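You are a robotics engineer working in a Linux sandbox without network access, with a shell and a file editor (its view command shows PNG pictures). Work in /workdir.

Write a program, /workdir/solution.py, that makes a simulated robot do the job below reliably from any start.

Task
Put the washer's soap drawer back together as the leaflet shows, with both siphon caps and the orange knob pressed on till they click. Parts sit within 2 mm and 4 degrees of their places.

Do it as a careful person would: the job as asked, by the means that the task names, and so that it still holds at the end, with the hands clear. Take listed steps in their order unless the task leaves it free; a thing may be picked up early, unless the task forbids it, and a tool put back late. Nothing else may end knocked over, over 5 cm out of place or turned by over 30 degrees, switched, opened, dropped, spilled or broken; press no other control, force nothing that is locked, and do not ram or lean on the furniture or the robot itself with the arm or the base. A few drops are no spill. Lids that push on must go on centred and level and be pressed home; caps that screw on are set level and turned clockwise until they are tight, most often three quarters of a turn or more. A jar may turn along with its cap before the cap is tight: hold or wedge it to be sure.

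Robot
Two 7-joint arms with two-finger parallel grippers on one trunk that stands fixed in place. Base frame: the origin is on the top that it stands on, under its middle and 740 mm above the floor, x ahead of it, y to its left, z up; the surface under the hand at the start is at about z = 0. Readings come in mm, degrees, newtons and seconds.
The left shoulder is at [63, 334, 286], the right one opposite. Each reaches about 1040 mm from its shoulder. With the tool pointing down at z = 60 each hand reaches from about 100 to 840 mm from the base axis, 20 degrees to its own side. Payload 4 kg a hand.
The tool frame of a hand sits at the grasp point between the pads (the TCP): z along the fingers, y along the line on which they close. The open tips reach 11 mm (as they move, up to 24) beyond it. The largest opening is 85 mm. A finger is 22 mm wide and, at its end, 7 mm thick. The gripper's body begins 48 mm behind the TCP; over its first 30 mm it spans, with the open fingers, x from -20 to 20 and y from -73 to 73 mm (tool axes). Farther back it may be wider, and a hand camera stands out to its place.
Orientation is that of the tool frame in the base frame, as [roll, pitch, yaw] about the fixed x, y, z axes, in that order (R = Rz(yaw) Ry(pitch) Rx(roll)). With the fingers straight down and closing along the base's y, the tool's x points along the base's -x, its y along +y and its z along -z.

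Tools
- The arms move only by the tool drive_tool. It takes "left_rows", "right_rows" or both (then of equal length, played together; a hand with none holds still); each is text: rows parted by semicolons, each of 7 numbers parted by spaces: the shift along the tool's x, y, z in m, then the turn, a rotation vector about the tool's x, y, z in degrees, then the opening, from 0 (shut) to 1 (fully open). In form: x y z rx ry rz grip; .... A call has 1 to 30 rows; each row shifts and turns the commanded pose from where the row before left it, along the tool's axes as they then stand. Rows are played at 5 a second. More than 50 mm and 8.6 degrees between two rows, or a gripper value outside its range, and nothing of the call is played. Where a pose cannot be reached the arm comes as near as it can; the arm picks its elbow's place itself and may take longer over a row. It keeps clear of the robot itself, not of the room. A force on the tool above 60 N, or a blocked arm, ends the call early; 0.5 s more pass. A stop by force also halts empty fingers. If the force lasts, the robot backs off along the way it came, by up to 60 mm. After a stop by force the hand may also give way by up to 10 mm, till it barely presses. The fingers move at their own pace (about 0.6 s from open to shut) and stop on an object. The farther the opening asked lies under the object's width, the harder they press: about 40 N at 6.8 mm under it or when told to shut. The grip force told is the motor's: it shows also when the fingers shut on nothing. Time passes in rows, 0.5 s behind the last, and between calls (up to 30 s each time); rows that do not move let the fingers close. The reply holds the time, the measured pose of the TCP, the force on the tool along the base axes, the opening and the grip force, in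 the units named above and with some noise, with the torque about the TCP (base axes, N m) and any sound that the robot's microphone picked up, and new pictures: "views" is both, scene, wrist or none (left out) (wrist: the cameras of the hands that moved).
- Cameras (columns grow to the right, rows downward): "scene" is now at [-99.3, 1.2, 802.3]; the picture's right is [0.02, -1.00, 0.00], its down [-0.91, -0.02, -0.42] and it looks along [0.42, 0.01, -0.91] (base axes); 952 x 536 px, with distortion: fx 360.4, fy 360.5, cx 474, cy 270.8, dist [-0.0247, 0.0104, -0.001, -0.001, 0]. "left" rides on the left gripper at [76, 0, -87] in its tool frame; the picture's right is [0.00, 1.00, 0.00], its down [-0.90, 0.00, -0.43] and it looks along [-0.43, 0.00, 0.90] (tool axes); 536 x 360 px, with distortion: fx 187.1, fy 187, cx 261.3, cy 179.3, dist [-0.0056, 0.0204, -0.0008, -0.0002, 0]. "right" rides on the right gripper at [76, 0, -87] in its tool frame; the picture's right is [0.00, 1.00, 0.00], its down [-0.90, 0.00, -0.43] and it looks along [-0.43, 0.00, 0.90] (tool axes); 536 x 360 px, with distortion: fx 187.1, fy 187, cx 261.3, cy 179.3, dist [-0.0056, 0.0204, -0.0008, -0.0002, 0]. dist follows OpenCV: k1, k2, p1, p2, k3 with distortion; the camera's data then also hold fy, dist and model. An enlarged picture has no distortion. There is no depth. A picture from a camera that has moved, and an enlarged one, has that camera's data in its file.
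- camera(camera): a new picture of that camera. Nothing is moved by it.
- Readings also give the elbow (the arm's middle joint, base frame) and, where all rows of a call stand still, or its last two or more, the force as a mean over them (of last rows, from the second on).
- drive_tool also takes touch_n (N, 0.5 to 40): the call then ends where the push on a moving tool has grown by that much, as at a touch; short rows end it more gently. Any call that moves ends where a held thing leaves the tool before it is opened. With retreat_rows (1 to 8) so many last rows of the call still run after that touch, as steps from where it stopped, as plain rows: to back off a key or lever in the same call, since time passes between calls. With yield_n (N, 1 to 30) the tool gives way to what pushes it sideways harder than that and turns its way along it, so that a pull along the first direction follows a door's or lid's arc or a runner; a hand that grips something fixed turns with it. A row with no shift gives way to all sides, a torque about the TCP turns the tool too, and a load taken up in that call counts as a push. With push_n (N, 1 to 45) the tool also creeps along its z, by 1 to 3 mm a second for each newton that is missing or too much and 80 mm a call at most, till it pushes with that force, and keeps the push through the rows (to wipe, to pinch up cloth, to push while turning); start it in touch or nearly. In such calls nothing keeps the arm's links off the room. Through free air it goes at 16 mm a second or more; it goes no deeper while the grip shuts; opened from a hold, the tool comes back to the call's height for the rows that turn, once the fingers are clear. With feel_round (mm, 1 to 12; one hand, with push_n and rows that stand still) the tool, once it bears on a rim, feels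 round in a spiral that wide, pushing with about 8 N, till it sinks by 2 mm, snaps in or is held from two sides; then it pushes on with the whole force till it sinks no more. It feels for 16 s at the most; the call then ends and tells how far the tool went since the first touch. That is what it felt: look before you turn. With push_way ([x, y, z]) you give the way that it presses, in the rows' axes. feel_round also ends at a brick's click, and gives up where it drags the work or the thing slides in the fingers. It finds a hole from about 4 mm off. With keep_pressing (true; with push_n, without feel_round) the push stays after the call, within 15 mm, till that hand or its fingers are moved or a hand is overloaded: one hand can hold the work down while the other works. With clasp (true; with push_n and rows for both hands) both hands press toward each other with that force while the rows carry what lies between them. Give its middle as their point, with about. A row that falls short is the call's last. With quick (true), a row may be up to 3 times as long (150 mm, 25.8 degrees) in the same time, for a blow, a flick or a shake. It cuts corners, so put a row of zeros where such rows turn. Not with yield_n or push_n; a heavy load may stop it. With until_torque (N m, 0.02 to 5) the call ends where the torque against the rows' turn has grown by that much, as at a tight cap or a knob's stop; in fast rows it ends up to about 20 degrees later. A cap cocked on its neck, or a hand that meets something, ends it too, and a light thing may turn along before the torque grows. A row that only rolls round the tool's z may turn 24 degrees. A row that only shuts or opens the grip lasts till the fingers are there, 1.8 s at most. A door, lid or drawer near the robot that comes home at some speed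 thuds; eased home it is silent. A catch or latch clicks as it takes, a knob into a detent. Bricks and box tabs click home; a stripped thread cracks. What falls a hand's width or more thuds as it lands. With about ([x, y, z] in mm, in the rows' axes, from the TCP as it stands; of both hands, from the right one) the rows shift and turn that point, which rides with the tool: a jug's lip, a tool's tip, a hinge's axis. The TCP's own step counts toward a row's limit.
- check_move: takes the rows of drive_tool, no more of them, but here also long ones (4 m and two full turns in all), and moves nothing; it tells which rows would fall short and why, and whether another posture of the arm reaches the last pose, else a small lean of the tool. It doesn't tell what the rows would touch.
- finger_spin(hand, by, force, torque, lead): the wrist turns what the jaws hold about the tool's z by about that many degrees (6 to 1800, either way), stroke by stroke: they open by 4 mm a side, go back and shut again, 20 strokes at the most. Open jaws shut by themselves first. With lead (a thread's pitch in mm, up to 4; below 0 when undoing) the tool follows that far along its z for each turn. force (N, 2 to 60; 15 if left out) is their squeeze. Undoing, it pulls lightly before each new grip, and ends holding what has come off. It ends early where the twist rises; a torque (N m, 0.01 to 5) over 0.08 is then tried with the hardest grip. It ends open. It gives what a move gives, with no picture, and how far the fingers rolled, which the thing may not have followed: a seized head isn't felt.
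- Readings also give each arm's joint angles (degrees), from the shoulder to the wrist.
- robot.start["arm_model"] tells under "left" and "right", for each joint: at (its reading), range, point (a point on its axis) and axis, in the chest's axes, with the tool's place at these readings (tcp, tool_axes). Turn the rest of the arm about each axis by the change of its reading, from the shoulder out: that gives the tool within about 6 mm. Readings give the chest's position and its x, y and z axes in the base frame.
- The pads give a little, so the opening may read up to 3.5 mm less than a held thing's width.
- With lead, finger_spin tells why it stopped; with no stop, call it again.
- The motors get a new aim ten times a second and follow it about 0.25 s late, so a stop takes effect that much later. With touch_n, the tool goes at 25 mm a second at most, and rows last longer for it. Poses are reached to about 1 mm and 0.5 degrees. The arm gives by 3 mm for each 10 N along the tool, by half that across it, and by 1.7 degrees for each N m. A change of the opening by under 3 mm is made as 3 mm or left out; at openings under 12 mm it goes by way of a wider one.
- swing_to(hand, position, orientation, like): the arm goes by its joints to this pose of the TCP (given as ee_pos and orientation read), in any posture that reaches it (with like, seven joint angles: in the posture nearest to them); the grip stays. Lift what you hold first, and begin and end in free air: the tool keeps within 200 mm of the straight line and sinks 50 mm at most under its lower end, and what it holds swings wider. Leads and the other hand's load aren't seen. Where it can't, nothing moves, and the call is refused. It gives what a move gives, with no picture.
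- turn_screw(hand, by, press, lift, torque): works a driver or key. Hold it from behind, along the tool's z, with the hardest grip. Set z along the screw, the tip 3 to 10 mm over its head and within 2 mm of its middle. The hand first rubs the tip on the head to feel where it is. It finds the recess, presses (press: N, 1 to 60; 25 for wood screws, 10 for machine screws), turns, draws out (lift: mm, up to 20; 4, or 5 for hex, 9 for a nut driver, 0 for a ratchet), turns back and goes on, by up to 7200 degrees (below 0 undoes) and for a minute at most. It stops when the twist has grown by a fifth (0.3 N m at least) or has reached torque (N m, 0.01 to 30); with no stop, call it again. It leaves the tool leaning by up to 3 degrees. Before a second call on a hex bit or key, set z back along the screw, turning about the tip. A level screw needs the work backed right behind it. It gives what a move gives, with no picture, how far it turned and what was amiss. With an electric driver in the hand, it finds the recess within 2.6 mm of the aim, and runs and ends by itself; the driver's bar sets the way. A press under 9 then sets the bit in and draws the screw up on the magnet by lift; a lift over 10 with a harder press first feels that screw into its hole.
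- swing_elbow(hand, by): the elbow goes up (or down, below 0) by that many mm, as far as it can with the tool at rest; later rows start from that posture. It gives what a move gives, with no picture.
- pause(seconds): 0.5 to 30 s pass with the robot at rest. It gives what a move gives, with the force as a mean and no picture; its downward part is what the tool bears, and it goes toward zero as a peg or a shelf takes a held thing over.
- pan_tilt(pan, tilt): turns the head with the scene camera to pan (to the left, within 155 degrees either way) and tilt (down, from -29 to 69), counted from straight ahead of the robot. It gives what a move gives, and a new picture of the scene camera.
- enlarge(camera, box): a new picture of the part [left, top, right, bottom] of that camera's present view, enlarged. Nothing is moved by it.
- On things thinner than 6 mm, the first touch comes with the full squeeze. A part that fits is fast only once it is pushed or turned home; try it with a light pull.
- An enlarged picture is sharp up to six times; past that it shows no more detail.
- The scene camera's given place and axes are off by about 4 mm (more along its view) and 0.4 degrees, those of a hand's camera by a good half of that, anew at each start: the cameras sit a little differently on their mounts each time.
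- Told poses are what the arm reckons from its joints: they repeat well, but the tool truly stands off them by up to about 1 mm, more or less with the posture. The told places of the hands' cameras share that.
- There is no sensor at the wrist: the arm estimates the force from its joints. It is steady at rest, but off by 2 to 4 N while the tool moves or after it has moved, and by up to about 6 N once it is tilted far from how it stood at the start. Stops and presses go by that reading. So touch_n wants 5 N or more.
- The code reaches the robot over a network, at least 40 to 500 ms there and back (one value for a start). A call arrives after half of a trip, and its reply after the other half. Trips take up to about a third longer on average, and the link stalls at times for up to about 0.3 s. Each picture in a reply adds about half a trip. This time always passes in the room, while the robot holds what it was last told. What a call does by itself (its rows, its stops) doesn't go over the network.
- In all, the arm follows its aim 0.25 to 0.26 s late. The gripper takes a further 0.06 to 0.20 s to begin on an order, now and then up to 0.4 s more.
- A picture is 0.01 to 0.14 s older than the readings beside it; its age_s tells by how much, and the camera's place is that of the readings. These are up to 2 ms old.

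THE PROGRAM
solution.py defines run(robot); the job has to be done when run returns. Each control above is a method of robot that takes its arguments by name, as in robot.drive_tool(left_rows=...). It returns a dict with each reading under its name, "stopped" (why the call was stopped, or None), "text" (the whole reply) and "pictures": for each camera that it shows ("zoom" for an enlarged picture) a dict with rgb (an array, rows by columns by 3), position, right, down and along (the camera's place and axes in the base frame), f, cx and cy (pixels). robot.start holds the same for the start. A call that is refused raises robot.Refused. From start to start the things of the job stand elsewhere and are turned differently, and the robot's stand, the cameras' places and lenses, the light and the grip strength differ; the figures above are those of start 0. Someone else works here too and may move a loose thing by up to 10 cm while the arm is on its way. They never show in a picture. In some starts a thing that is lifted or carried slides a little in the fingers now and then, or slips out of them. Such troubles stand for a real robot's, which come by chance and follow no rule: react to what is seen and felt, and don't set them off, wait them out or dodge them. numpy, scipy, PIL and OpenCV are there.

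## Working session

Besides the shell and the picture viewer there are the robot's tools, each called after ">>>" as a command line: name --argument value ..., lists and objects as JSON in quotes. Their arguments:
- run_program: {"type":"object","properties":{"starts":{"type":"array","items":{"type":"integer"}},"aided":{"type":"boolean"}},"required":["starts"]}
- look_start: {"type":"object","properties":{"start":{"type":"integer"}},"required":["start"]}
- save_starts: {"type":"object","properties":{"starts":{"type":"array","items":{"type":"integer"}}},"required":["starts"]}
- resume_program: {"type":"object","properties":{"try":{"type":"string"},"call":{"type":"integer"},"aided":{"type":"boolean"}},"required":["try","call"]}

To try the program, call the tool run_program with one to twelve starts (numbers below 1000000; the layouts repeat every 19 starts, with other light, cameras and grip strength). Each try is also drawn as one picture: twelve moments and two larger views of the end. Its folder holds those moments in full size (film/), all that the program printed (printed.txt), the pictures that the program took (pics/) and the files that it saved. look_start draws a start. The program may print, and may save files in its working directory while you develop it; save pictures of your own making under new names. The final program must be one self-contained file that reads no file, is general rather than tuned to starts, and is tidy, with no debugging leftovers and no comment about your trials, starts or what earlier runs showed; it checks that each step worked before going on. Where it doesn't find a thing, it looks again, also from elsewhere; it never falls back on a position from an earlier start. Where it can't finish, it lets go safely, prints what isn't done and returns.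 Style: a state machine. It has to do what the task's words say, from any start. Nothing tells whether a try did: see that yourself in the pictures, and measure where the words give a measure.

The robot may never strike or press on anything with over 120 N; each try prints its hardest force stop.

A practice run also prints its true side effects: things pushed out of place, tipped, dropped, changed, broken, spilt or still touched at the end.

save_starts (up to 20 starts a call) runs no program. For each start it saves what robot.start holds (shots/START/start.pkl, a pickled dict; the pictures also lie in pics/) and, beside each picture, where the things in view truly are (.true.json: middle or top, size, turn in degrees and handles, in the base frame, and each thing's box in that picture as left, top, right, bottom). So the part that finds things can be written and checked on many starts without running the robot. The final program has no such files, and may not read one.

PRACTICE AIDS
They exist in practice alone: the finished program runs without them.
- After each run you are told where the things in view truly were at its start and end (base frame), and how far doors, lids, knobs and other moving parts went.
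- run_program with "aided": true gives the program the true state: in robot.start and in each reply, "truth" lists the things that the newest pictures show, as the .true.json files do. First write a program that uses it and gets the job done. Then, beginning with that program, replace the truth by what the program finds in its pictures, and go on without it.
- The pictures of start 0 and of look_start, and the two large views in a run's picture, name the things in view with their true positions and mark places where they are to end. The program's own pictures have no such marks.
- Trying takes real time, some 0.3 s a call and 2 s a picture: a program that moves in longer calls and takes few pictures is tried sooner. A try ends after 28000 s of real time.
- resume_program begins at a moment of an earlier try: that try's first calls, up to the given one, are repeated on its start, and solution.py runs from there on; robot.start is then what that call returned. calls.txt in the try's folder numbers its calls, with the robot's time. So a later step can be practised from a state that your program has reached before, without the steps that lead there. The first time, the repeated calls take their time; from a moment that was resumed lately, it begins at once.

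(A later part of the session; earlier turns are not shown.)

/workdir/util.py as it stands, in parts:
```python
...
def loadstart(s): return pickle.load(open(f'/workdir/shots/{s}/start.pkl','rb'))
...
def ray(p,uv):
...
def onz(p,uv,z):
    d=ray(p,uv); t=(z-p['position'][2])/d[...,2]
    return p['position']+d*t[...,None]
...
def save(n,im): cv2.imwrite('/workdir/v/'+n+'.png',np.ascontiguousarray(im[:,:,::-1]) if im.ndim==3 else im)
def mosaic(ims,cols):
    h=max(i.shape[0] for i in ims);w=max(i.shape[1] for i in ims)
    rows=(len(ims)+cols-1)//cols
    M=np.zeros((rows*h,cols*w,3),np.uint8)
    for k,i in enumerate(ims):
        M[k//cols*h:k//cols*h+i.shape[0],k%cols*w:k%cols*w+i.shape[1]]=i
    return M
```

View /workdir/v/a.png

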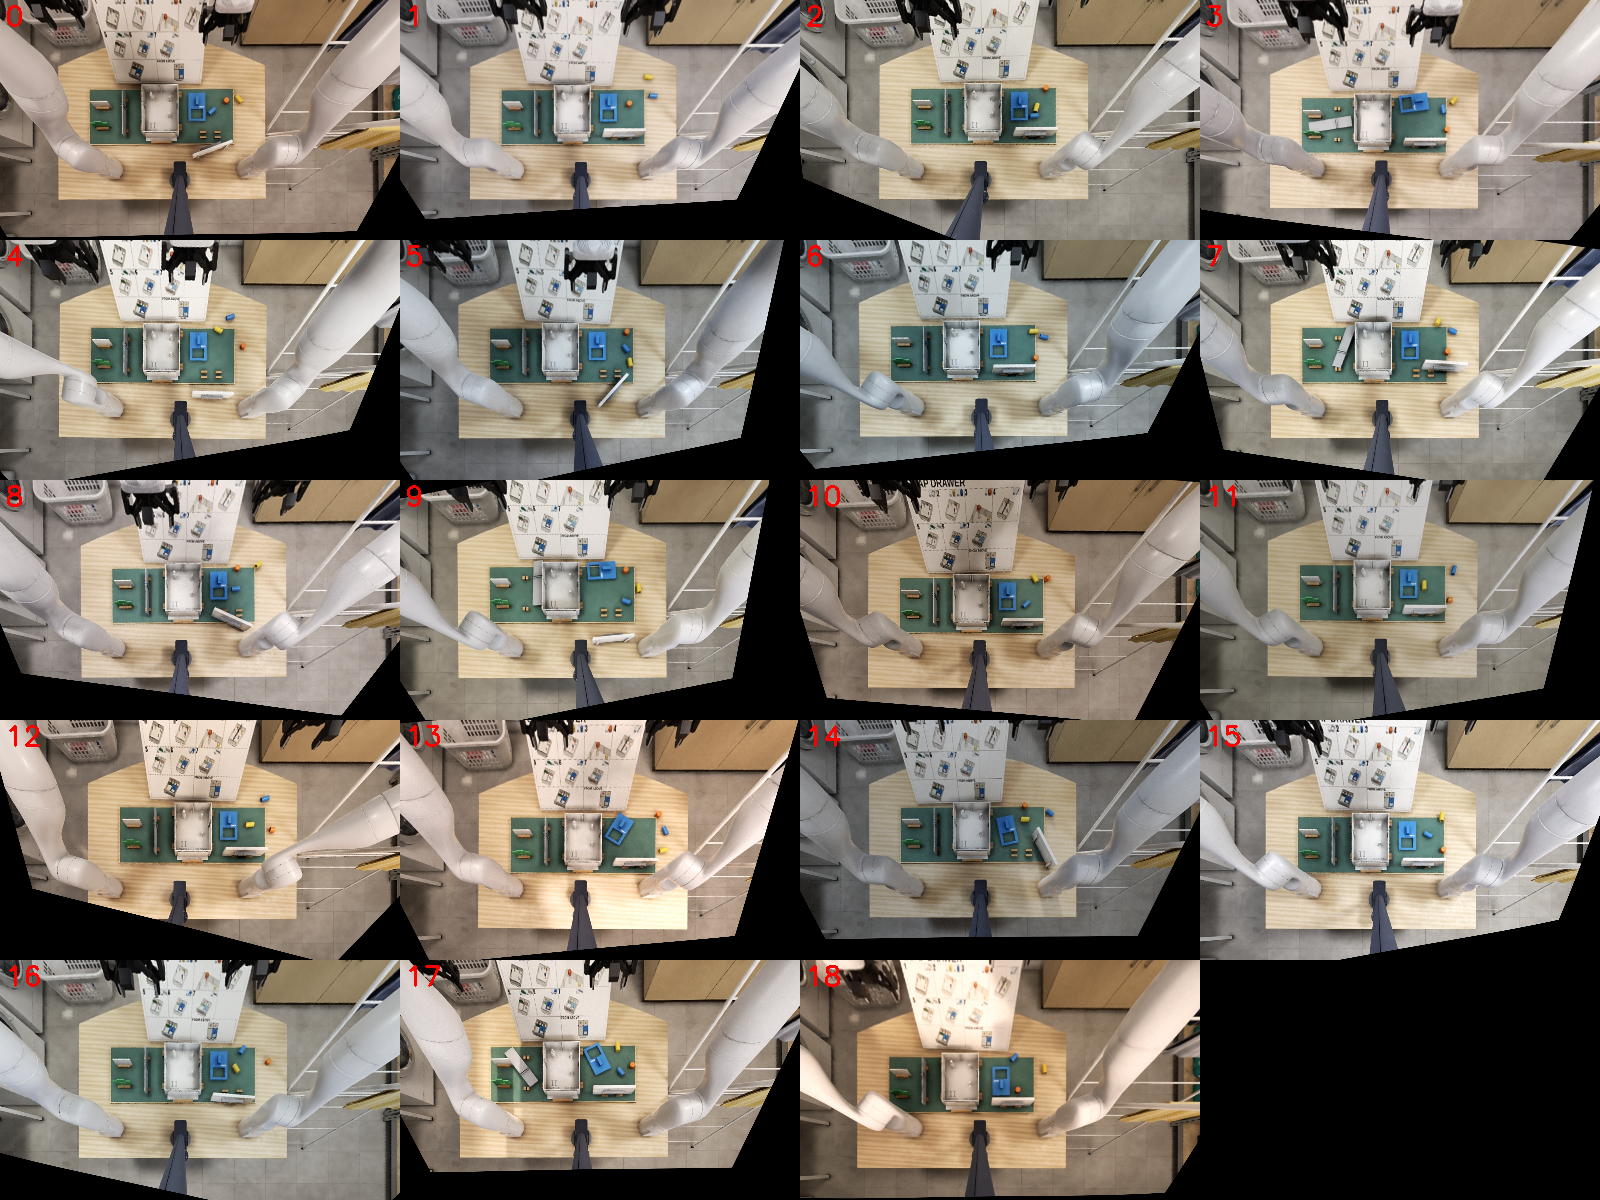

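```bash
cd /workdir && cat > kin0.py << 'EOF'
from util import *
from scipy.spatial.transform import Rotation as Rot
np.set_printoptions(precision=3,suppress=True,linewidth=200)
for s in (0,1,6,12):
  d=loadstart(s)
  for h in ('left','right'):
    m=d['arm_model'][h]
    P=np.array(m['point']);A=np.array(m['axis']);q=np.array(m['at'])
    T=np.eye(4);T[:3,:3]=np.array(m['tool_axes']).T;T[:3,3]=m['tcp']
    P=P.copy();A=A.copy()
    for i in range(6,-1,-1):
        R=Rot.from_rotvec(-np.radians(q[i])*A[i]/np.linalg.norm(A[i])).as_matrix()
        for j in range(i+1,7):
            P[j]=P[i]+R@(P[j]-P[i]);A[j]=R@A[j]
        T[:3,:3]=R@T[:3,:3];T[:3,3]=P[i]+R@(T[:3,3]-P[i])
    print(s,h,q);
    if s<2: print(np.hstack([P,A]).T);print(T[:3])
EOF
python3 kin0.py
```

```text
0 left [  38.6    22.89   61.74   93.19  -20.64   76.24 -153.62]
[[  60.      60.037   60.038   60.04    60.054   60.042   60.024]
 [ 330.     335.404  341.728  335.413  329.003  328.814  328.674]
 [-128.3      0.     210.367  420.799  629.178  735.142  902.643]
 [   0.      -0.       0.      -0.       0.      -0.      -0.   ]
 [   0.       1.      -0.       1.       0.       1.       0.   ]
 [  -1.       0.       1.      -0.       1.      -0.       1.   ]]
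[[  -1.       0.      -0.      60.039]
 [  -0.      -1.       0.     328.68 ]
 [  -0.       0.       1.    1044.644]]
0 right [  1.78  22.22 -35.89  91.21  13.57  70.98 139.9 ]
[[  60.      60.032   59.999   59.981   59.997   60.059   60.084]
 [-330.    -335.404 -341.772 -335.404 -328.966 -328.869 -328.693]
 [-128.3      0.     210.413  420.82   629.25   735.259  902.659]
 [   0.       0.      -0.       0.       0.       0.      -0.   ]
 [   0.       1.       0.       1.      -0.       1.      -0.   ]
 [   1.       0.      -1.       0.      -1.      -0.      -1.   ]]
[[  -1.      -0.       0.      60.078]
 [   0.      -1.       0.    -328.698]
 [   0.       0.       1.    1044.759]]
1 left [ -1.22  15.57 -32.95  86.8    8.54  80.15 147.78]
[[  60.      60.015   59.983   60.028   60.11    60.085   60.025]
 [ 330.     335.401  341.7    335.367  328.987  328.822  328.68 ]
 [-128.3     -0.     210.413  420.82   629.168  735.094  902.494]
 [   0.      -0.       0.       0.      -0.       0.      -0.   ]
 [   0.       1.      -0.       1.      -0.       1.      -0.   ]
 [  -1.       0.       1.       0.       1.       0.       1.   ]]
[[  -1.      -0.      -0.      59.983]
 [   0.      -1.      -0.     328.699]
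 [  -0.      -0.       1.    1044.594]]
1 right [-13.71  16.7  -47.07  90.2   12.35  78.51 145.36]
[[  60.      59.969   60.04    59.987   60.052   60.074   60.011]
 [-330.    -335.36  -341.696 -335.336 -328.957 -328.83  -328.672]
 [-128.3      0.     210.394  420.822  629.243  735.14   902.54 ]
 [   0.      -0.      -0.      -0.      -0.      -0.       0.   ]
 [   0.       1.      -0.       1.       0.       1.       0.   ]
 [   1.       0.      -1.       0.      -1.       0.      -1.   ]]
[[  -1.       0.      -0.      59.953]
 [  -0.      -1.      -0.    -328.69 ]
 [  -0.      -0.       1.    1044.64 ]]
6 left [ -54.13   22.04    1.67   80.53   -0.63   77.49 -124.22]
6 right [ 13.55  24.32 -27.65  82.14  11.44  76.32 138.08]
12 left [ 16.99  36.9  -25.78  59.84  15.13  86.24 140.74]
12 right [115.84 -38.69  75.68  95.6   37.4   94.47 139.38]
```

```bash
mkdir -p /workdir/src && cd /workdir && cat > src/base0.py << 'EOF'
import time, pickle
import numpy as np, cv2
from scipy.spatial.transform import Rotation as Rot
np.set_printoptions(precision=2,suppress=True,linewidth=200)
def pose(p=(0,0,0),R=None):
    T=np.eye(4);T[:3,3]=p
    if R is not None:T[:3,:3]=R
    return T
def rot(axis,deg):
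    v={'x':(1,0,0),'y':(0,1,0),'z':(0,0,1)}[axis] if isinstance(axis,str) else axis
    v=np.array(v,float);return Rot.from_rotvec(np.radians(deg)*v/np.linalg.norm(v)).as_matrix()
def down(yaw): return rot('z',yaw)@rot('x',180)
def inv(T): return pose(-T[:3,:3].T@T[:3,3],T[:3,:3].T)
def rpy(R): return Rot.from_matrix(R).as_euler('xyz',degrees=True)
class Kin:
    def __init__(s,m,chest):
        P=np.array(m['point'],float);A=np.array(m['axis'],float);q=np.array(m['at'])
        A/=np.linalg.norm(A,axis=1)[:,None]
        T=pose(m['tcp'],np.array(m['tool_axes']).T)
        for i in range(6,-1,-1):
            R=rot(A[i],-q[i])
            P[i+1:]=P[i]+(P[i+1:]-P[i])@R.T;A[i+1:]=A[i+1:]@R.T
            T=pose(P[i]+R@(T[:3,3]-P[i]),R@T[:3,:3])
        s.P=P+chest;s.A=np.round(A);s.T=pose(T[:3,3]+chest,np.round(T[:3,:3]))
        s.lim=np.array(m['range'])
        s.S=np.array([s.P[0,0],s.P[0,1],s.P[1,2]])
        s.l1=s.P[3,2]-s.P[1,2];s.l2=s.P[5,2]-s.P[3,2];s.l3=s.T[2,3]-s.P[5,2]
        s.sg=s.A.sum(1)
    def fk(s,q):
        G=np.eye(4);pts=[]
        for i in range(7):
            pts.append(G[:3,:3]@s.P[i]+G[:3,3])
            R=rot(s.A[i],q[i]);G=G@pose(s.P[i]-R@s.P[i],R)
        return G@s.T,np.array(pts)
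    def swivel(s,q):
        T,p=s.fk(q);u=p[5]-s.S;u/=np.linalg.norm(u)
        a=np.array([0,0,1.])-u*u[2];a/=np.linalg.norm(a);b=np.cross(u,a);e=p[3]-s.S
        return np.degrees(np.arctan2(e@b,e@a))
    def ik(s,T,psi):
        W=T[:3,3]-s.l3*T[:3,2];u=W-s.S;d=np.linalg.norm(u);u/=d
        c=(d*d-s.l1**2-s.l2**2)/(2*s.l1*s.l2)
        if abs(c)>1:return []
        q4=np.degrees(np.arccos(c))
        a=np.array([0,0,1.])-u*u[2];a/=np.linalg.norm(a);b=np.cross(u,a)
        t=(d*d+s.l1**2-s.l2**2)/(2*d);r=np.sqrt(s.l1**2-t*t)
        e=u*t+r*(a*np.cos(np.radians(psi))+b*np.sin(np.radians(psi)))
        z=e/s.l1;f=u*d-e;x=f-z*(f@z);x/=np.linalg.norm(x)
        R3=np.stack([x,np.cross(z,x),z],1)
        out=[]
        def zyz(R):
            b=np.arccos(np.clip(R[2,2],-1,1));a=np.arctan2(R[1,2],R[0,2]);c=np.arctan2(R[2,1],-R[2,0])
            return [np.degrees([a,b,c]),np.degrees([a+np.pi,-b,c+np.pi])]
        Rw=(R3@rot('y',q4)).T@T[:3,:3]@s.T[:3,:3].T
        for A in zyz(R3):
            for B in zyz(Rw):
                q=(np.r_[A,q4,B]*s.sg+180)%360-180
                if (q>s.lim[:,0]).all() and (q<s.lim[:,1]).all():out.append(q)
        return out
class Hand:
    def __init__(s,robot,name):
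        s.r=robot;s.n=name;s.grip=1.0;s.kin=Kin(robot.start['arm_model'][name],np.array(robot.start['chest position']));s.take(robot.start)
    def take(s,r):
        s.last=r;n=s.n
        s.T=pose(r[n+'_ee_pos'],Rot.from_euler('xyz',r[n+'_orientation'],degrees=True).as_matrix())
        s.q=np.array(r[n+'_joint angles']);s.F=np.array(r[n+'_force']);s.w=r[n+'_width']
        if r.get('stopped'):print('STOP',r['stopped'])
        for l in r['text'].split('\n'):
            if 'leant' in l or 'sound' in l or 'heard' in l:print('  !!',l)
        return r
    def show(s,tag=''):
        print(tag,s.n,'t',s.last['time_s'],'p',s.T[:3,3],'rpy',rpy(s.T[:3,:3]),'q',s.q,'psi %.1f'%s.kin.swivel(s.q),'E',s.last[s.n+'_elbow'],'F',s.F,'w',s.w)
    def rows(s,Ts,step=40,turn=8):
        out=[];C=s.T
        for T in Ts:
            dp=T[:3,3]-C[:3,3];rv=Rot.from_matrix(C[:3,:3].T@T[:3,:3]).as_rotvec(degrees=True)
            n=max(1,int(np.ceil(max(np.linalg.norm(dp)/step,np.linalg.norm(rv)/turn))))
            dR=Rot.from_rotvec(rv/n,degrees=True).as_matrix();R=C[:3,:3]
            for i in range(n):
                out.append(np.r_[R.T@dp/n/1000,rv/n,s.grip]);R=R@dR
            C=T
        return out
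    def play(s,rows,**kw):
        for i in range(0,len(rows),30):
            txt='; '.join(' '.join('%.6f'%v for v in r) for r in rows[i:i+30])
            r=s.take(s.r.drive_tool(**{s.n+'_rows':txt},**kw))
            if r['stopped']:break
        return r
    def move(s,*Ts,step=40,turn=8,**kw): return s.play(s.rows(Ts,step,turn),**kw)
    def setgrip(s,mm):
        s.grip=float(np.clip(mm/85,0,1));return s.play([np.r_[np.zeros(6),s.grip]])
    def swing(s,T,psi=0):
        qs=s.kin.ik(T,psi);q=min(qs,key=lambda q:(q[1]<0)*0+np.abs(q[[0,2,4]]).sum()+200*(q[5]<0))
        print('like',q)
        return s.take(s.r.swing_to(hand=s.n,position=T[:3,3].tolist(),orientation=rpy(T[:3,:3]).tolist(),like=q.tolist()))
def proj(p,X):
    d=np.asarray(X,float)-p['position']
    z=d@p['along']; x=(d@p['right'])/z; y=(d@p['down'])/z
    if 'dist' in p:
        k1,k2,p1,p2,k3=p['dist']; r2=x*x+y*y; f=1+k1*r2+k2*r2*r2+k3*r2**3
        x,y=x*f+2*p1*x*y+p2*(r2+2*x*x), y*f+p1*(r2+2*y*y)+2*p2*x*y
    return np.stack([p['cx']+p['f']*x,p['cy']+p.get('fy',p['f'])*y],-1)
def camnow(robot,h):
    p=dict(robot.start['pictures'][h.n]);r=robot.start;n=h.n
    T0=pose(r[n+'_ee_pos'],Rot.from_euler('xyz',r[n+'_orientation'],degrees=True).as_matrix())
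    D=h.T@inv(T0)
    p['position']=D[:3,:3]@p['position']+D[:3,3]
    for k in('right','down','along'):p[k]=D[:3,:3]@p[k]
    return p
def zoom(robot,cam,p,X,half,name=None):
    u,v=proj(p,X);H,W=p['rgb'].shape[:2]
    z=(np.array(X)-p['position'])@p['along'];s=max(half*p['f']/z,W/12);sv=s*H/W
    u=np.clip(u,s,W-s);v=np.clip(v,sv,H-sv)
    r=robot.enlarge(camera=cam,box=[int(u-s),int(v-sv),int(u+s),int(v+sv)])
    if name:
        d=r['pictures']['zoom'];pickle.dump(d,open(name+'.pkl','wb'));cv2.imwrite(name+'.png',d['rgb'][:,:,::-1])
    return r['pictures']['zoom']
def keep(name,d):
    pickle.dump(d,open(name+'.pkl','wb'));cv2.imwrite(name+'.png',d['rgb'][:,:,::-1])
EOF
cat > src/e1.py << 'EOF'
def run(robot):
    L=Hand(robot,'left');R=Hand(robot,'right')
    print(L.kin.P,L.kin.sg,L.kin.fk(L.q)[0],L.T)
    for h in (L,R):h.show()
    t=time.time()
    keep('s_right',robot.pan_tilt(pan=-70,tilt=35)['pictures']['scene'])
    keep('s_left',robot.pan_tilt(pan=70,tilt=35)['pictures']['scene'])
    print('real',time.time()-t)
    L.swing(pose([400,380,330],down(0)));L.show()
    R.swing(pose([400,-200,330],down(0)));R.show()
    keep('s_right2',robot.pan_tilt(pan=-70,tilt=35)['pictures']['scene'])
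    R.move(pose([400,-150,330],down(0)@rot('x',-40)));R.show()
    keep('r1',robot.camera(camera='right')['pictures']['right'])
    R.move(pose([400,-150,330],down(70)@rot('y',-40)));R.show()
    keep('r2',robot.camera(camera='right')['pictures']['right'])
    R.move(pose([400,-200,330],down(0)));R.show()
    L.move(pose([400,520,330],down(0)));L.show()
    for p,y in (([320,40,200],0),([320,40,200],90),([265,200,200],90),([320,40,200],-90),([400,-200,200],0),([400,-330,200],0),([330,-330,150],0),([400,-200,330],0)):
        R.move(pose(p,down(y)));R.show()
    print('real',time.time()-t)
    print(R.last['text'])
EOF
cat src/base0.py src/e1.py > solution.py
```

```text
(no output)
```

>>> run_program --starts '[1]'

```text
start 1: the program ran to its end; ended at 56 s after 19 calls; force stops 0; side effects: none; picture: runs/004_start1/film.png
truly, at the start (base frame, mm): long grey divider middle [320.0, 215.0, 34.0], turned -90.0 degrees; short white divider middle [365.0, 325.0, 34.0], turned -90.0 degrees; green liquid gate middle [265.0, 325.0, 41.0], turned -90.0 degrees; blue softener cover middle [362.0, -135.0, 23.0], turned -90.0 degrees; white drawer front middle [222.0, -200.0, 45.0], turned -90.0 degrees; blue siphon cap middle [424.0, -358.0, 10.0], turned -94.0 degrees; yellow siphon cap middle [518.0, -335.0, 10.0], turned 172.0 degrees; orange release knob middle [377.0, -236.0, 20.0], turned 26.0 degrees; soap drawer leaflet middle [581.0, 54.0, 133.0], turned -92.0 degrees; soap drawer tub middle [319.0, 40.0, 37.0], turned -90.0 degrees; green work board middle [320.0, 40.0, 12.0], turned -90.0 degrees
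truly, at the end (base frame, mm): long grey divider middle [320.0, 215.0, 34.0], turned -90.0 degrees; short white divider middle [365.0, 325.0, 34.0], turned -90.0 degrees; green liquid gate middle [265.0, 325.0, 41.0], turned -90.0 degrees; blue softener cover middle [362.0, -135.0, 23.0], turned -90.0 degrees; white drawer front middle [222.0, -200.0, 45.0], turned -90.0 degrees; blue siphon cap middle [424.0, -358.0, 10.0], turned -94.0 degrees; yellow siphon cap middle [518.0, -335.0, 10.0], turned 172.0 degrees; orange release knob middle [377.0, -236.0, 20.0], turned 26.0 degrees; soap drawer leaflet middle [581.0, 54.0, 133.0], turned -92.0 degrees; soap drawer tub middle [319.0, 40.0, 37.0], turned -90.0 degrees; green work board middle [320.0, 40.0, 12.0], turned -90.0 degrees
0 E [275.1, -205.0, 625.0] F [ 1.7 -0.2  0.9] w 85.1
 right t 31.9 p [ 399.6 -200.5  330.6] rpy [179.9   0.   -0.4] q [ 14.3   7.9  -7.6  93.7   1.2  78.6 -22.3] psi 2.7 E [117.1, -321.1, 702.9] F [1.4 0.9 0.4] w 85.1
 left t 34.1 p [400.7 518.6 329.9] rpy [-179.7    0.1    0.2] q [-22.1  10.9   8.5  90.1  -1.3  79.1  30.4] psi 0.9 E [132.1, 365.0, 699.1] F [-0.5 -0.6  0.6] w 85.1
 right t 36.4 p [319.2  40.1 199.2] rpy [179.8   0.1  -0.2] q [ 44.2  26.5 -15.6  94.1   8.   60.7 -62.3] psi 8.9 E [197.9, -203.9, 663.0] F [ 1.4 -0.7  2.3] w 85.1
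 right t 39.4 p [320.1  40.1 201.2] rpy [-179.9   -0.3   90.5] q [ 29.7  30.2 -37.7  93.7  19.9  62.8  17.7] psi 21.0 E [244.1, -232.0, 651.0] F [ 1.4 -1.6  0.9] w 85.1
 right t 41.8 p [266.2 199.8 200.7] rpy [180.    0.1  89.8] q [ 52.6  44.1 -33.2  67.4  23.3  74.9   5.6] psi 25.6 E [241.1, -103.0, 590.1] F [ 1.7 -0.7  1.7] w 85.1
 right t 47.0 p [319.4  40.  200. ] rpy [-179.9    0.1  -90. ] q [  61.5   25.1    9.6   95.1   -4.7   60.  -140.4] psi -3.3 E [149.9, -175.1, 666.1] F [ 1.5 -0.7  1.6] w 85.1
 right t 50.3 p [ 400.5 -200.5  199.8] rpy [180.   0.   0.] q [ 18.7  15.   -2.4 110.6   0.8  54.4 -21.5] psi 1.9 E [165.0, -300.0, 692.0] F [1.6 1.  0.3] w 85.1
 right t 52.5 p [ 399.4 -329.3  199.8] rpy [180.    0.   -0.1] q [  2.5  11.9   3.1 114.8  -0.8  53.3   0.9] psi 0.3 E [148.1, -332.1, 697.0] F [1.1 0.9 0.9] w 85.1
 right t 53.7 p [ 330.6 -329.8  149.7] rpy [180.   -0.1  -0.1] q [  2.1   9.4   2.7 130.9  -0.8  39.7   1. ] psi 0.5 E [129.1, -333.0, 700.9] F [1.8 0.1 1.3] w 85.1
 right t 56.2 p [ 400.2 -201.3  329.5] rpy [180.    0.   -0.1] q [ 16.2   7.8  -5.   93.9   0.7  78.3 -21.4] psi 2.2 E [115.9, -319.0, 703.1] F [ 1.2 -1.   1.3] w 85.1
real 41.629154920578
time_s: 56.2
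left_ee_pos: [400.7, 518.6, 329.8]
left_orientation: [-179.7, 0.1, 0.2]
left_force: [-0.5, -0.6, 0.6]
left_torque: [0.16, -0.12, -0.12]
left_width: 85.1
left_gripper_force: 0.1
left_joint angles: [-22.1, 10.9, 8.5, 90.1, -1.3, 79.1, 30.5]
left_elbow: [132.2, 365.1, 699.0]
right_ee_pos: [400.2, -201.3, 329.5]
right_orientation: [180.0, 0.0, -0.1]
right_force: [1.2, -1.0, 1.3]
right_torque: [0.25, 0.04, -0.09]
right_width: 85.1
right_gripper_force: 0.1
right_joint angles: [16.2, 7.8, -5.0, 93.9, 0.7, 78.3, -21.4]
right_elbow: [115.9, -319.0, 703.1]
right joints allow a turn about the tool's z of: [150.0, -200.0]
chest position: [0.0, 0.1, 286.0]
chest axes: [[1.0, 0.0, 0.0], [0.0, 1.0, 0.0], [0.0, 0.0, 1.0]]
head pan, tilt: [-69.9, 35.0]
```

```bash
cd /workdir && head -30 runs/004_start1/printed.txt; cat runs/004_start1/calls.txt | head -20; python3 -c "
from util import *
ims=[pickle.load(open(f'runs/004_start1/{n}.pkl','rb'))['rgb'] for n in ('s_right','s_left','r1','r2')]
save('a',np.vstack([mosaic(ims[:2],2),np.pad(mosaic(ims[2:],2),((0,0),(0,1904-1072),(0,0)))]))"
```

```text
[[  60.    330.1   157.7 ]
 [  60.01  335.5   286.  ]
 [  59.98  341.8   496.41]
 [  60.03  335.47  706.82]
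 [  60.11  329.09  915.17]
 [  60.08  328.92 1021.09]
 [  60.03  328.78 1188.49]] [-1.  1.  1.  1.  1.  1.  1.] [[ -1.     0.    -0.   428.  ]
 [  0.     1.    -0.   167.27]
 [  0.    -0.    -1.   329.75]
 [  0.     0.     0.     1.  ]] [[ -1.    0.   -0.  428.1]
 [  0.    1.   -0.  167.9]
 [  0.   -0.   -1.  329.8]
 [  0.    0.    0.    1. ]]
 left t 0.0 p [428.1 167.9 329.8] rpy [180.   0. 180.] q [ -1.2  15.6 -33.   86.8   8.5  80.1 147.8] psi -12.2 E [169.9, 338.9, 692.1] F [0. 0. 0.] w 85.1
 right t 0.0 p [ 421.3 -184.   319.6] rpy [-180.    0. -180.] q [-13.7  16.7 -47.1  90.2  12.4  78.5 145.4] psi 16.9 E [171.0, -365.1, 690.0] F [0. 0. 0.] w 85.1
real 4.892232179641724
like [-8.35  4.95  0.   97.12  0.   77.92  8.35]
 left t 12.7 p [399.6 380.5 330.2] rpy [179.9  -0.1  -0.1] q [-9.   4.8 -0.3 97.2 -0.1 77.9  8.9] psi -1.2 E [94.0, 340.9, 705.0] F [ 0.5 -1.5 -0.9] w 85.1
like [ 20.91   7.67   0.    94.     0.    78.33 -20.91]
 right t 21.8 p [ 400.1 -199.6  329.6] rpy [179.9   0.2   0.1] q [ 20.1   7.9  -0.8  93.8   0.2  78.5 -20.8] psi 1.4 E [116.1, -315.2, 703.0] F [ 1.8  1.1 -0.5] w 85.1
 right t 26.2 p [ 400.2 -150.4  331.2] rpy [140.2  -0.2  -0.2] q [ 45.6  29.4  -3.8  76.1  27.5 105.3 -49.7] psi 3.6 E [208.0, -187.1, 652.9] F [ 2.  -1.2  0.2] w 85.1
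 right t 29.2 p [ 400.1 -149.7  328.8] rpy [179.9  40.   70.3] q [ 31.5  36.6 -20.3  66.4  26.4 116.5  21.8] psi 15.0 E [275.1, -205.0, 625.0] F [ 1.7 -0.2  0.9] w 85.1
 right t 31.9 p [ 399.6 -200.5  330.6] rpy [179.9   0.   -0.4] q [ 14.3   7.9  -7.6  93.7   1.2  78.6 -22.3] psi 2.7 E [117.1, -321.1, 702.9] F [1.4 0.9 0.4] w 85.1
 left t 34.1 p [400.7 518.6 329.9] rpy [-179.7    0.1    0.2] q [-22.1  10.9   8.5  90.1  -1.3  79.1  30.4] psi 0.9 E [132.1, 365.0, 699.1] F [-0.5 -0.6  0.6] w 85.1
 right t 36.4 p [319.2  40.1 199.2] rpy [179.8   0.1  -0.2] q [ 44.2  26.5 -15.6  94.1   8.   60.7 -62.3] psi 8.9 E [197.9, -203.9, 663.0] F [ 1.4 -0.7  2.3] w 85.1
 right t 39.4 p [320.1  40.1 201.2] rpy [-179.9   -0.3   90.5] q [ 29.7  30.2 -37.7  93.7  19.9  62.8  17.7] psi 21.0 E [244.1, -232.0, 651.0] F [ 1.4 -1.6  0.9] w 85.1
 right t 41.8 p [266.2 199.8 200.7] rpy [180.    0.1  89.8] q [ 52.6  44.1 -33.2  67.4  23.3  74.9   5.6] psi 25.6 E [241.1, -103.0, 590.1] F [ 1.7 -0.7  1.7] w 85.1
 right t 47.0 p [319.4  40.  200. ] rpy [-179.9    0.1  -90. ] q [  61.5   25.1    9.6   95.1   -4.7   60.  -140.4] psi -3.3 E [149.9, -175.1, 666.1] F [ 1.5 -0.7  1.6] w 85.1
 right t 50.3 p [ 400.5 -200.5  199.8] rpy [180.   0.   0.] q [ 18.7  15.   -2.4 110.6   0.8  54.4 -21.5] psi 1.9 E [165.0, -300.0, 692.0] F [1.6 1.  0.3] w 85.1
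 right t 52.5 p [ 399.4 -329.3  199.8] rpy [180.    0.   -0.1] q [  2.5  11.9   3.1 114.8  -0.8  53.3   0.9] psi 0.3 E [148.1, -332.1, 697.0] F [1.1 0.9 0.9] w 85.1
1 2.0 s pan_tilt
2 4.8 s pan_tilt
3 12.7 s swing_to
4 21.8 s swing_to
5 24.5 s pan_tilt
6 26.2 s drive_tool
7 26.4 s camera
8 29.2 s drive_tool
9 29.3 s camera
10 31.9 s drive_tool
11 34.1 s drive_tool
12 36.4 s drive_tool
13 39.4 s drive_tool
14 41.8 s drive_tool
15 47.0 s drive_tool
16 50.3 s drive_tool
17 52.5 s drive_tool
18 53.7 s drive_tool
19 56.2 s drive_tool
```

View /workdir/v/a.png

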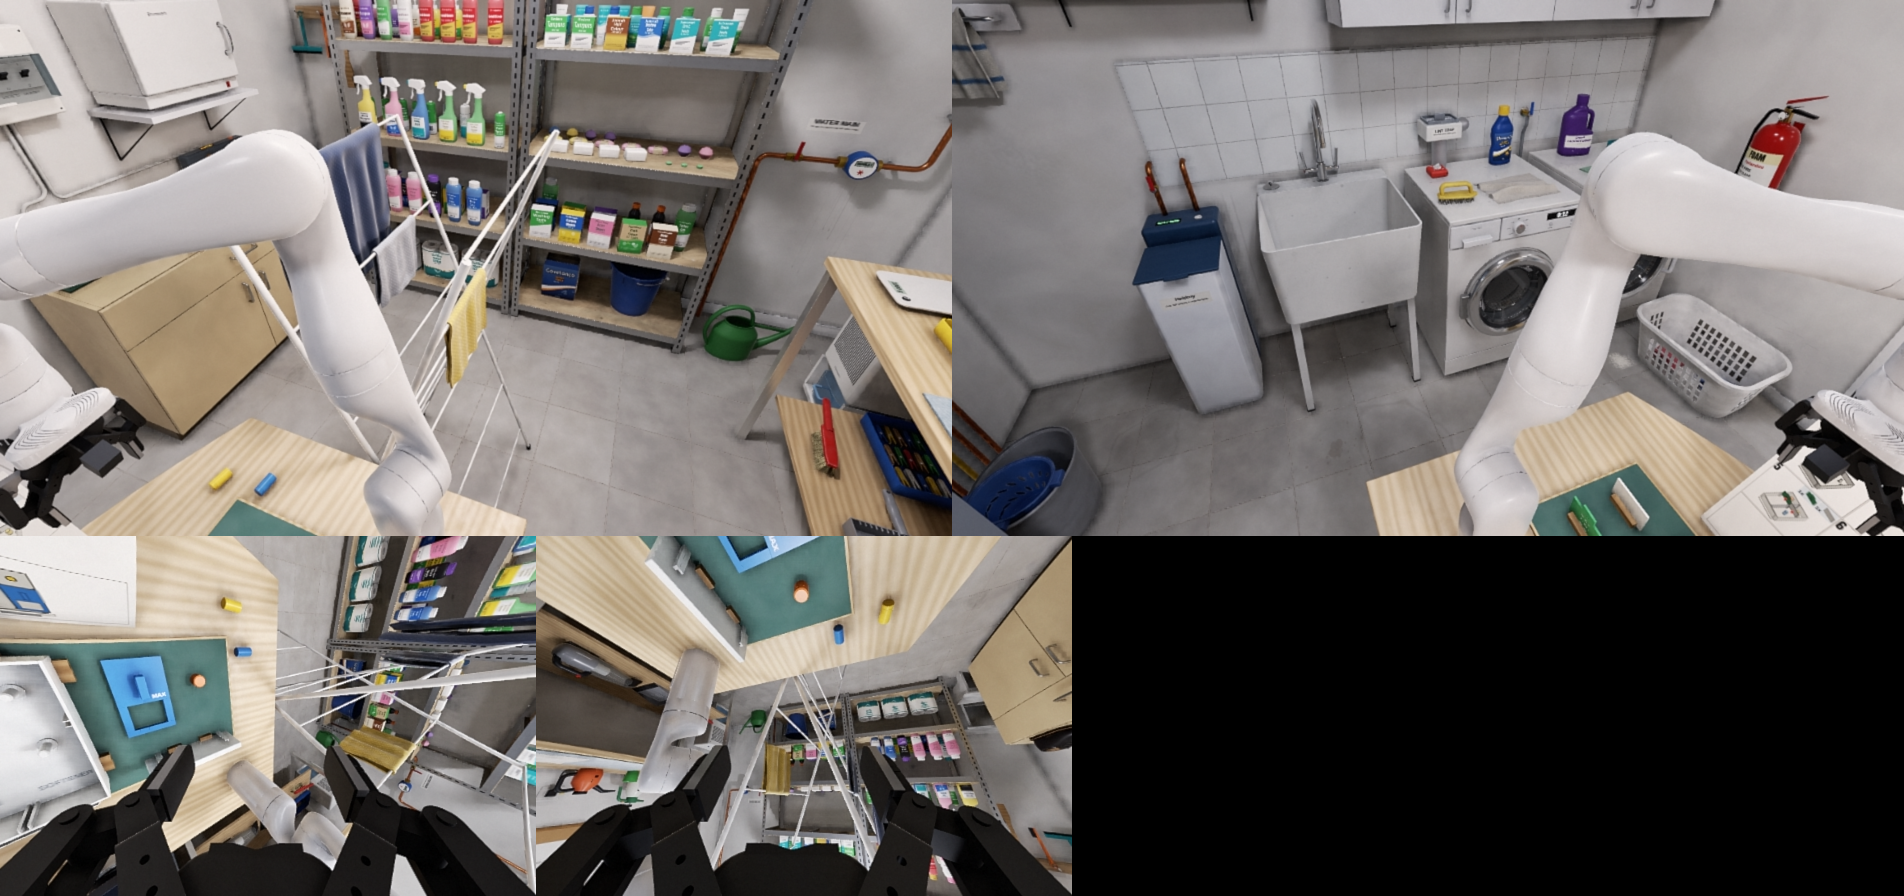

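```bash
cd /workdir && python3 -c "
from util import *
def plane(p,a,b,off=(0,0,0)):
    n=np.cross(ray(p,np.array(a)),ray(p,np.array(b)));n/=np.linalg.norm(n)
    return n, n@(p['position']-np.array(off))
r1=pickle.load(open('runs/004_start1/r1.pkl','rb'))
s1=loadstart(1)['pictures']['scene'];s0=loadstart(0)['pictures']['scene']
pl=[plane(r1,(280,157),(530,128),(320,40,0)),plane(s1,(899,8),(735,320),(320,40,0)),plane(s0,(802,8),(660,288),(320,90,0))]
for z in (0,200,400,600):
    A=np.array([n[:2] for n,d in pl]);b=np.array([d-n[2]*z for n,d in pl])
    x=np.linalg.lstsq(A,b,rcond=None)[0];print(z,x,A@x-b)
for s in (0,1,12):
  p=loadstart(s)['pictures']['scene']
print(onz(s0,np.array([[681,433],[632,175],[527,147],[263,172],[181,425]]),0)-[320,90,0])
"

```

```text
0 [ -40.19275055 -563.32357603] [-0.02445867 -0.99563289  0.97613931]
200 [  30.22583567 -550.86315603] [-0.10287645 -4.18776492  4.10577232]
400 [ 100.64442189 -538.40273604] [-0.18129422 -7.37989695  7.23540534]
600 [ 171.06300811 -525.94231605] [ -0.25971199 -10.57202898  10.36503835]
[[-410.38583866 -513.64615442    0.        ]
 [ 251.22400551 -519.75132744    0.        ]
 [ 346.89133869 -228.84049213    0.        ]
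 [ 242.11951926  518.51860064    0.        ]
 [-415.2325273   516.879224      0.        ]]
```

```bash
cd /workdir && cat >> src/base0.py << 'EOF'
def lookpose(X,dist,R):
    """tool pose with orientation R that has X on the camera's axis (slightly above centre)"""
    d=np.array([-0.25,0,0.97]);d=np.array([-0.30,0,0.954])
    return pose(np.array(X,float)-R@(np.array([76,0,-87.])+d*dist),R)
def shot(robot,h,name,X,dist,R,half,via=None):
    T=lookpose(X,dist,R)
    up=lambda T:pose([T[0,3],T[1,3],max(T[2,3],200)],T[:3,:3])
    h.move(up(h.T),up(T),T);h.show(name)
    return zoom(robot,h.n,camnow(robot,h),X,half,name)
EOF
cat > src/e2.py << 'EOF'
def run(robot):
    L=Hand(robot,'left');R=Hand(robot,'right')
    L.swing(pose([400,450,330],down(0)));L.show()
    R.swing(pose([400,-200,330],down(0)));R.show()
    top=lambda yaw,t=0:down(yaw)@rot('y',17.5+t)
    shot(robot,R,'tub_all',[319,40,60],260,top(90),190)
    shot(robot,R,'tub_rear',[395,40,60],200,top(90),110)
    shot(robot,R,'tub_mid',[350,40,60],200,top(90),110)
    shot(robot,R,'tub_front',[215,40,60],200,top(90),110)
    shot(robot,R,'tub_frontR',[210,-30,60],170,top(90),45)
    shot(robot,R,'tub_obl1',[360,0,30],230,top(90,-45),100)
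    shot(robot,R,'tub_obl2',[380,80,30],230,top(0,-30),100)
    shot(robot,R,'tub_obl3',[220,40,30],230,top(0,-50),110)
    shot(robot,R,'front_top',[222,-200,70],200,top(0,0),110)
    shot(robot,R,'front_back',[222,-200,45],200,top(0,-55),110)
    shot(robot,R,'cover_top',[362,-135,20],200,top(90,0),100)
    shot(robot,R,'cover_obl',[362,-135,20],200,top(0,-45),80)
    shot(robot,R,'knob_obl',[377,-236,20],180,top(0,-50),30)
    shot(robot,R,'cap_top',[424,-358,10],170,top(0,0),35)
    R.move(pose([400,-200,330],down(0)))
    L.move(pose([400,330,330],down(0)))
    shot(robot,L,'long_top',[320,215,60],200,top(-90,0),120)
    shot(robot,L,'long_rib',[360,215,60],160,top(-90,0),35)
    shot(robot,L,'long_obl',[320,215,35],230,top(-90,-50),120)
    shot(robot,L,'gate_obl',[265,325,40],230,top(0,-45),70)
    shot(robot,L,'gate_top',[315,325,60],200,top(0,0),110)
    shot(robot,L,'tub_side',[215,70,35],230,top(-90,-55),60)
    L.move(pose([400,380,330],down(0)))
    p=robot.pan_tilt(pan=0,tilt=55)['pictures']['scene']
    zoom(robot,'scene',p,[205,40,35],100,'s_tubfront')
    zoom(robot,'scene',p,[222,-200,45],110,'s_front')
    zoom(robot,'scene',p,[520,-50,45],100,'s_above')
EOF
cat src/base0.py src/e2.py > solution.py
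```

```text
(no output)
```

>>> run_program --starts '[1]'

```text
start 1: the program ran to its end; ended at 87 s after 49 calls; force stops 0; side effects: none; picture: runs/005_start1/film.png
truly, at the start (base frame, mm): long grey divider middle [320.0, 215.0, 34.0], turned -90.0 degrees; short white divider middle [365.0, 325.0, 34.0], turned -90.0 degrees; green liquid gate middle [265.0, 325.0, 41.0], turned -90.0 degrees; blue softener cover middle [362.0, -135.0, 23.0], turned -90.0 degrees; white drawer front middle [222.0, -200.0, 45.0], turned -90.0 degrees; blue siphon cap middle [424.0, -358.0, 10.0], turned -94.0 degrees; yellow siphon cap middle [518.0, -335.0, 10.0], turned 172.0 degrees; orange release knob middle [377.0, -236.0, 20.0], turned 26.0 degrees; soap drawer leaflet middle [581.0, 54.0, 133.0], turned -92.0 degrees; soap drawer tub middle [319.0, 40.0, 37.0], turned -90.0 degrees; green work board middle [320.0, 40.0, 12.0], turned -90.0 degrees
truly, at the end (base frame, mm): long grey divider middle [320.0, 215.0, 34.0], turned -90.0 degrees; short white divider middle [365.0, 325.0, 34.0], turned -90.0 degrees; green liquid gate middle [265.0, 325.0, 41.0], turned -90.0 degrees; blue softener cover middle [362.0, -135.0, 23.0], turned -90.0 degrees; white drawer front middle [222.0, -200.0, 45.0], turned -90.0 degrees; blue siphon cap middle [424.0, -358.0, 10.0], turned -94.0 degrees; yellow siphon cap middle [518.0, -335.0, 10.0], turned 172.0 degrees; orange release knob middle [377.0, -236.0, 20.0], turned 26.0 degrees; soap drawer leaflet middle [581.0, 54.0, 133.0], turned -92.0 degrees; soap drawer tub middle [319.0, 40.0, 37.0], turned -90.0 degrees; green work board middle [320.0, 40.0, 12.0], turned -90.0 degrees
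 -65.1, 554.1] F [ 1.8 -0.3  1.9] w 85.1
tub_obl2 right t 34.8 p [402.7  80.8 161.3] rpy [-179.6   12.4    0.1] q [ 46.1  43.6   2.5  70.2 -11.   75.2 -40.5] psi -0.2 E [265.0, -125.1, 590.1] F [ 0.6 -0.4  1.4] w 85.1
tub_obl3 right t 37.0 p [284.5  39.9 145.2] rpy [179.6  32.8  -0.1] q [ 42.3  43.2  -1.7  83.4 -21.1  79.2 -35. ] psi 2.6 E [277.0, -139.9, 592.8] F [ 1.  -2.8  2.6] w 85.1
front_top right t 39.9 p [ 176.1 -200.5  191.5] rpy [179.9 -17.7  -0.1] q [ 42.4 -16.2 -26.7 144.9  13.5  44.  -78.1] psi -12.8 E [-24.0, -415.0, 689.0] F [ 1.7 -0.4  1.6] w 85.1
front_back right t 42.9 p [ 272.3 -199.3  136.4] rpy [180.   37.8   0.2] q [ 27.9  34.4  14.3 109.9 -16.6  75.   -3.2] psi -7.1 E [273.9, -222.9, 632.0] F [ 1.7 -1.8  2.9] w 85.1
cover_top right t 47.4 p [ 361.  -182.   114.1] rpy [179.9 -17.5  89.8] q [  2.   20.8 -10.2 129.  -28.1  29.7 102.8] psi 5.0 E [208.9, -329.9, 679.1] F [ 1.3 -0.4  1.5] w 85.1
cover_obl right t 52.0 p [ 396.7 -134.9  120. ] rpy [180.   27.5   0.2] q [ 30.8  42.   14.5  89.6 -18.1  77.1  -9.1] psi -8.5 E [305.9, -189.9, 598.0] F [ 1.  -0.4  1.3] w 85.1
knob_obl right t 54.3 p [ 403. -236.  102.] rpy [180.   32.7  -0.2] q [ 19.9  45.2  16.   90.7 -14.5  78.9   1.7] psi -10.1 E [343.8, -232.8, 580.9] F [ 1.7 -1.9  2.8] w 85.1
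cap_top right t 58.0 p [ 377.8 -357.8   75. ] rpy [-179.8  -17.6   -0.2] q [-18.5  22.7 -13.9 145.1 -34.1  -5.7  40.8] psi 6.8 E [211.1, -386.1, 675.1] F [1.7 0.4 1.8] w 85.1
long_top left t 66.4 p [320.8 261.4 153. ] rpy [-179.9  -17.8  -89.9] q [-13.1  10.5  -8.2 133.  -25.3  41.  114.8] psi -2.8 E [132.0, 352.1, 700.0] F [ 0.7 -0.3  1.4] w 85.1
long_rib left t 68.4 p [360.5 261.2 114.9] rpy [-180.   -17.7  -90.3] q [-13.   20.5  -9.9 129.6 -25.9  34.2 115.9] psi -4.8 E [200.9, 368.0, 680.1] F [ 0.   0.7 -0.6] w 85.1
long_obl left t 71.8 p [319.6 149.9 149.8] rpy [-179.6   32.9  -89.7] q [ 52.3  32.   -1.4 105.9  20.9  70.8  24.2] psi -2.0 E [201.1, 157.1, 643.2] F [ 0.3 -0.3 -0.3] w 85.1
gate_obl left t 75.6 p [320.2 325.3 160.5] rpy [179.8  27.8   0.2] q [ 16.3  27.3  22.1 110.5  -7.8  72.1  10. ] psi 9.5 E [248.9, 281.1, 658.9] F [ 0.5 -0.5 -0.4] w 85.1
gate_top left t 78.0 p [269.4 324.8 198.4] rpy [-179.7  -16.2   -0.2] q [  9.6 -17.6   4.9 145.1   5.1  36.4  -8.2] psi -3.7 E [-64.0, 356.0, 687.1] F [ 1.   0.8 -0.6] w 85.1
tub_side left t 82.0 p [214.8  -4.5 144.5] rpy [-179.9   37.8  -89.8] q [ 55.5  50.1 -33.   81.9  26.5  94.5  -4.9] psi -26.4 E [247.0, 69.1, 558.0] F [ 0.4 -0.7 -1.1] w 85.1
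```

```bash
cd /workdir && cat >> util.py << 'EOF'
def P(run,n):
    return pickle.load(open(glob.glob(f'/workdir/runs/{run:03d}_*/')[0]+n+'.pkl','rb'))
def lab(im,t):
    im=np.ascontiguousarray(im).copy();cv2.putText(im,str(t),(5,20),0,0.6,(255,0,0),2);return im
def show(run,names,cols=2,name='a'):
    save(name,mosaic([lab(P(run,n)['rgb'],n) for n in names],cols))
EOF
python3 -c "
from util import *
print(P(5,'tub_all')['rgb'].shape)
show(5,['tub_all','tub_rear','tub_front','tub_frontR','tub_obl1','tub_obl2','tub_obl3','tub_side','front_back'],3)"
```

```text
(357, 536, 3)
```

View /workdir/v/a.png

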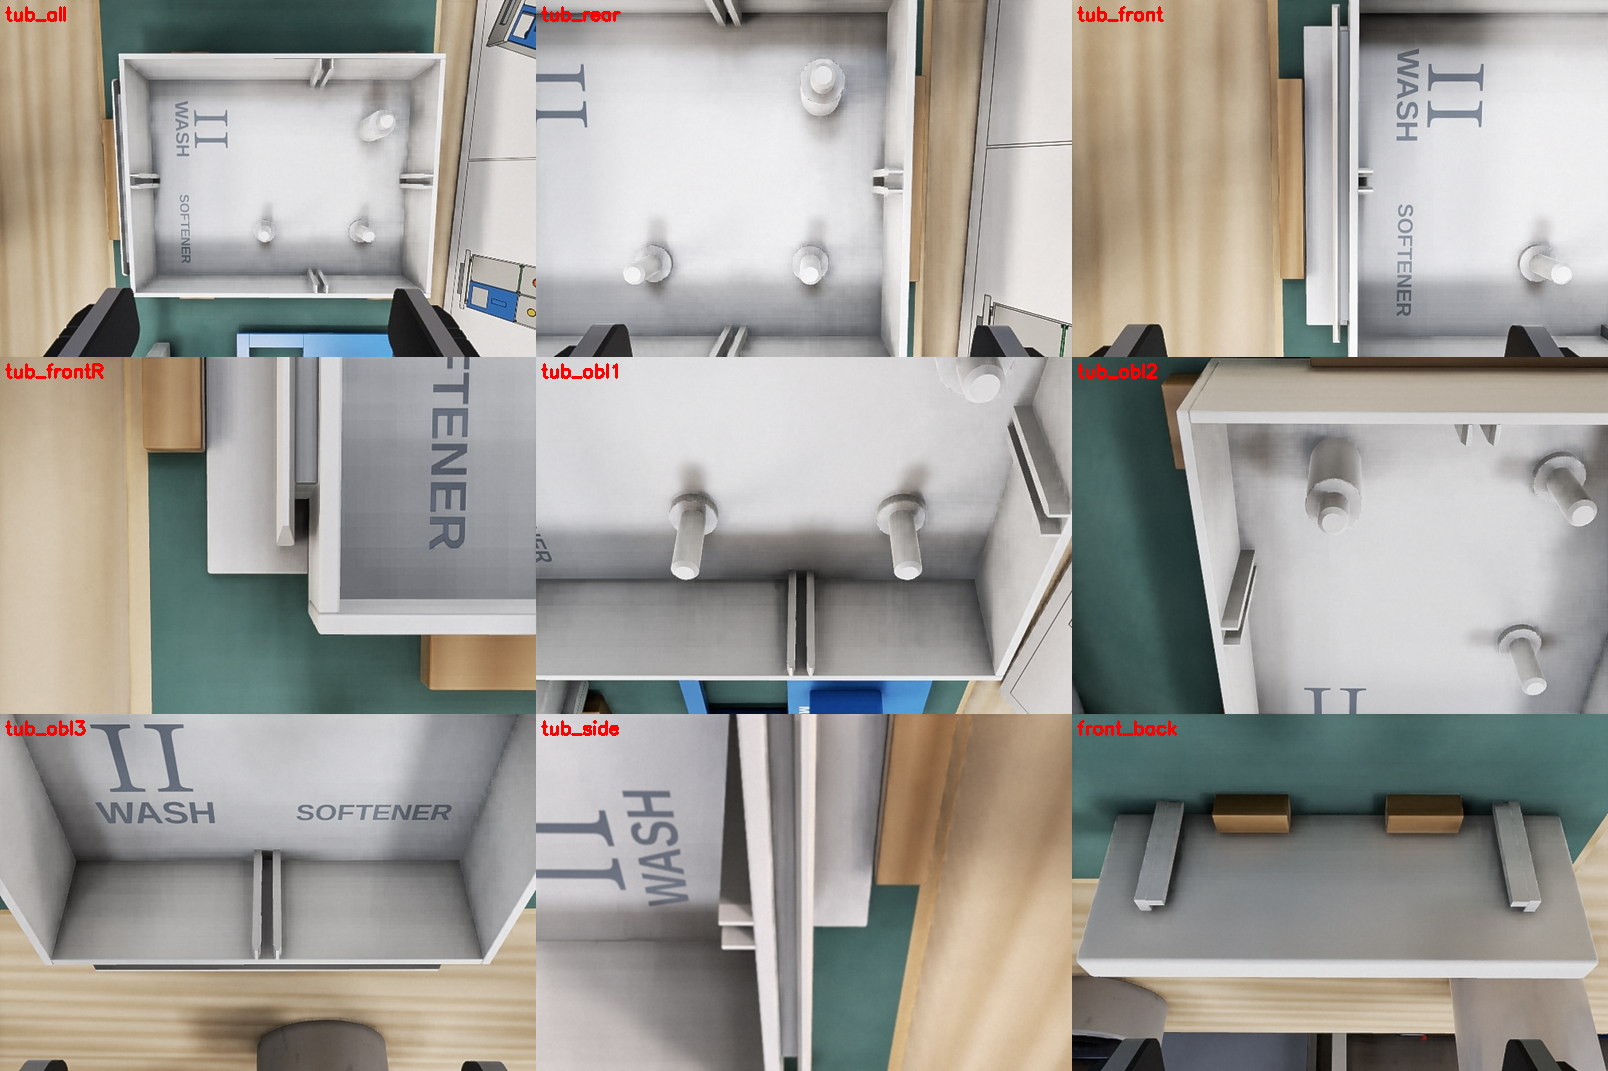

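```bash
cd /workdir && python3 -c "
from util import *
show(5,['front_top','cover_top','cover_obl','knob_obl','cap_top','long_top','long_rib','long_obl','gate_obl'],3)
show(5,['s_tubfront','s_front'],2,'b')"
```

```text
(no output)
```

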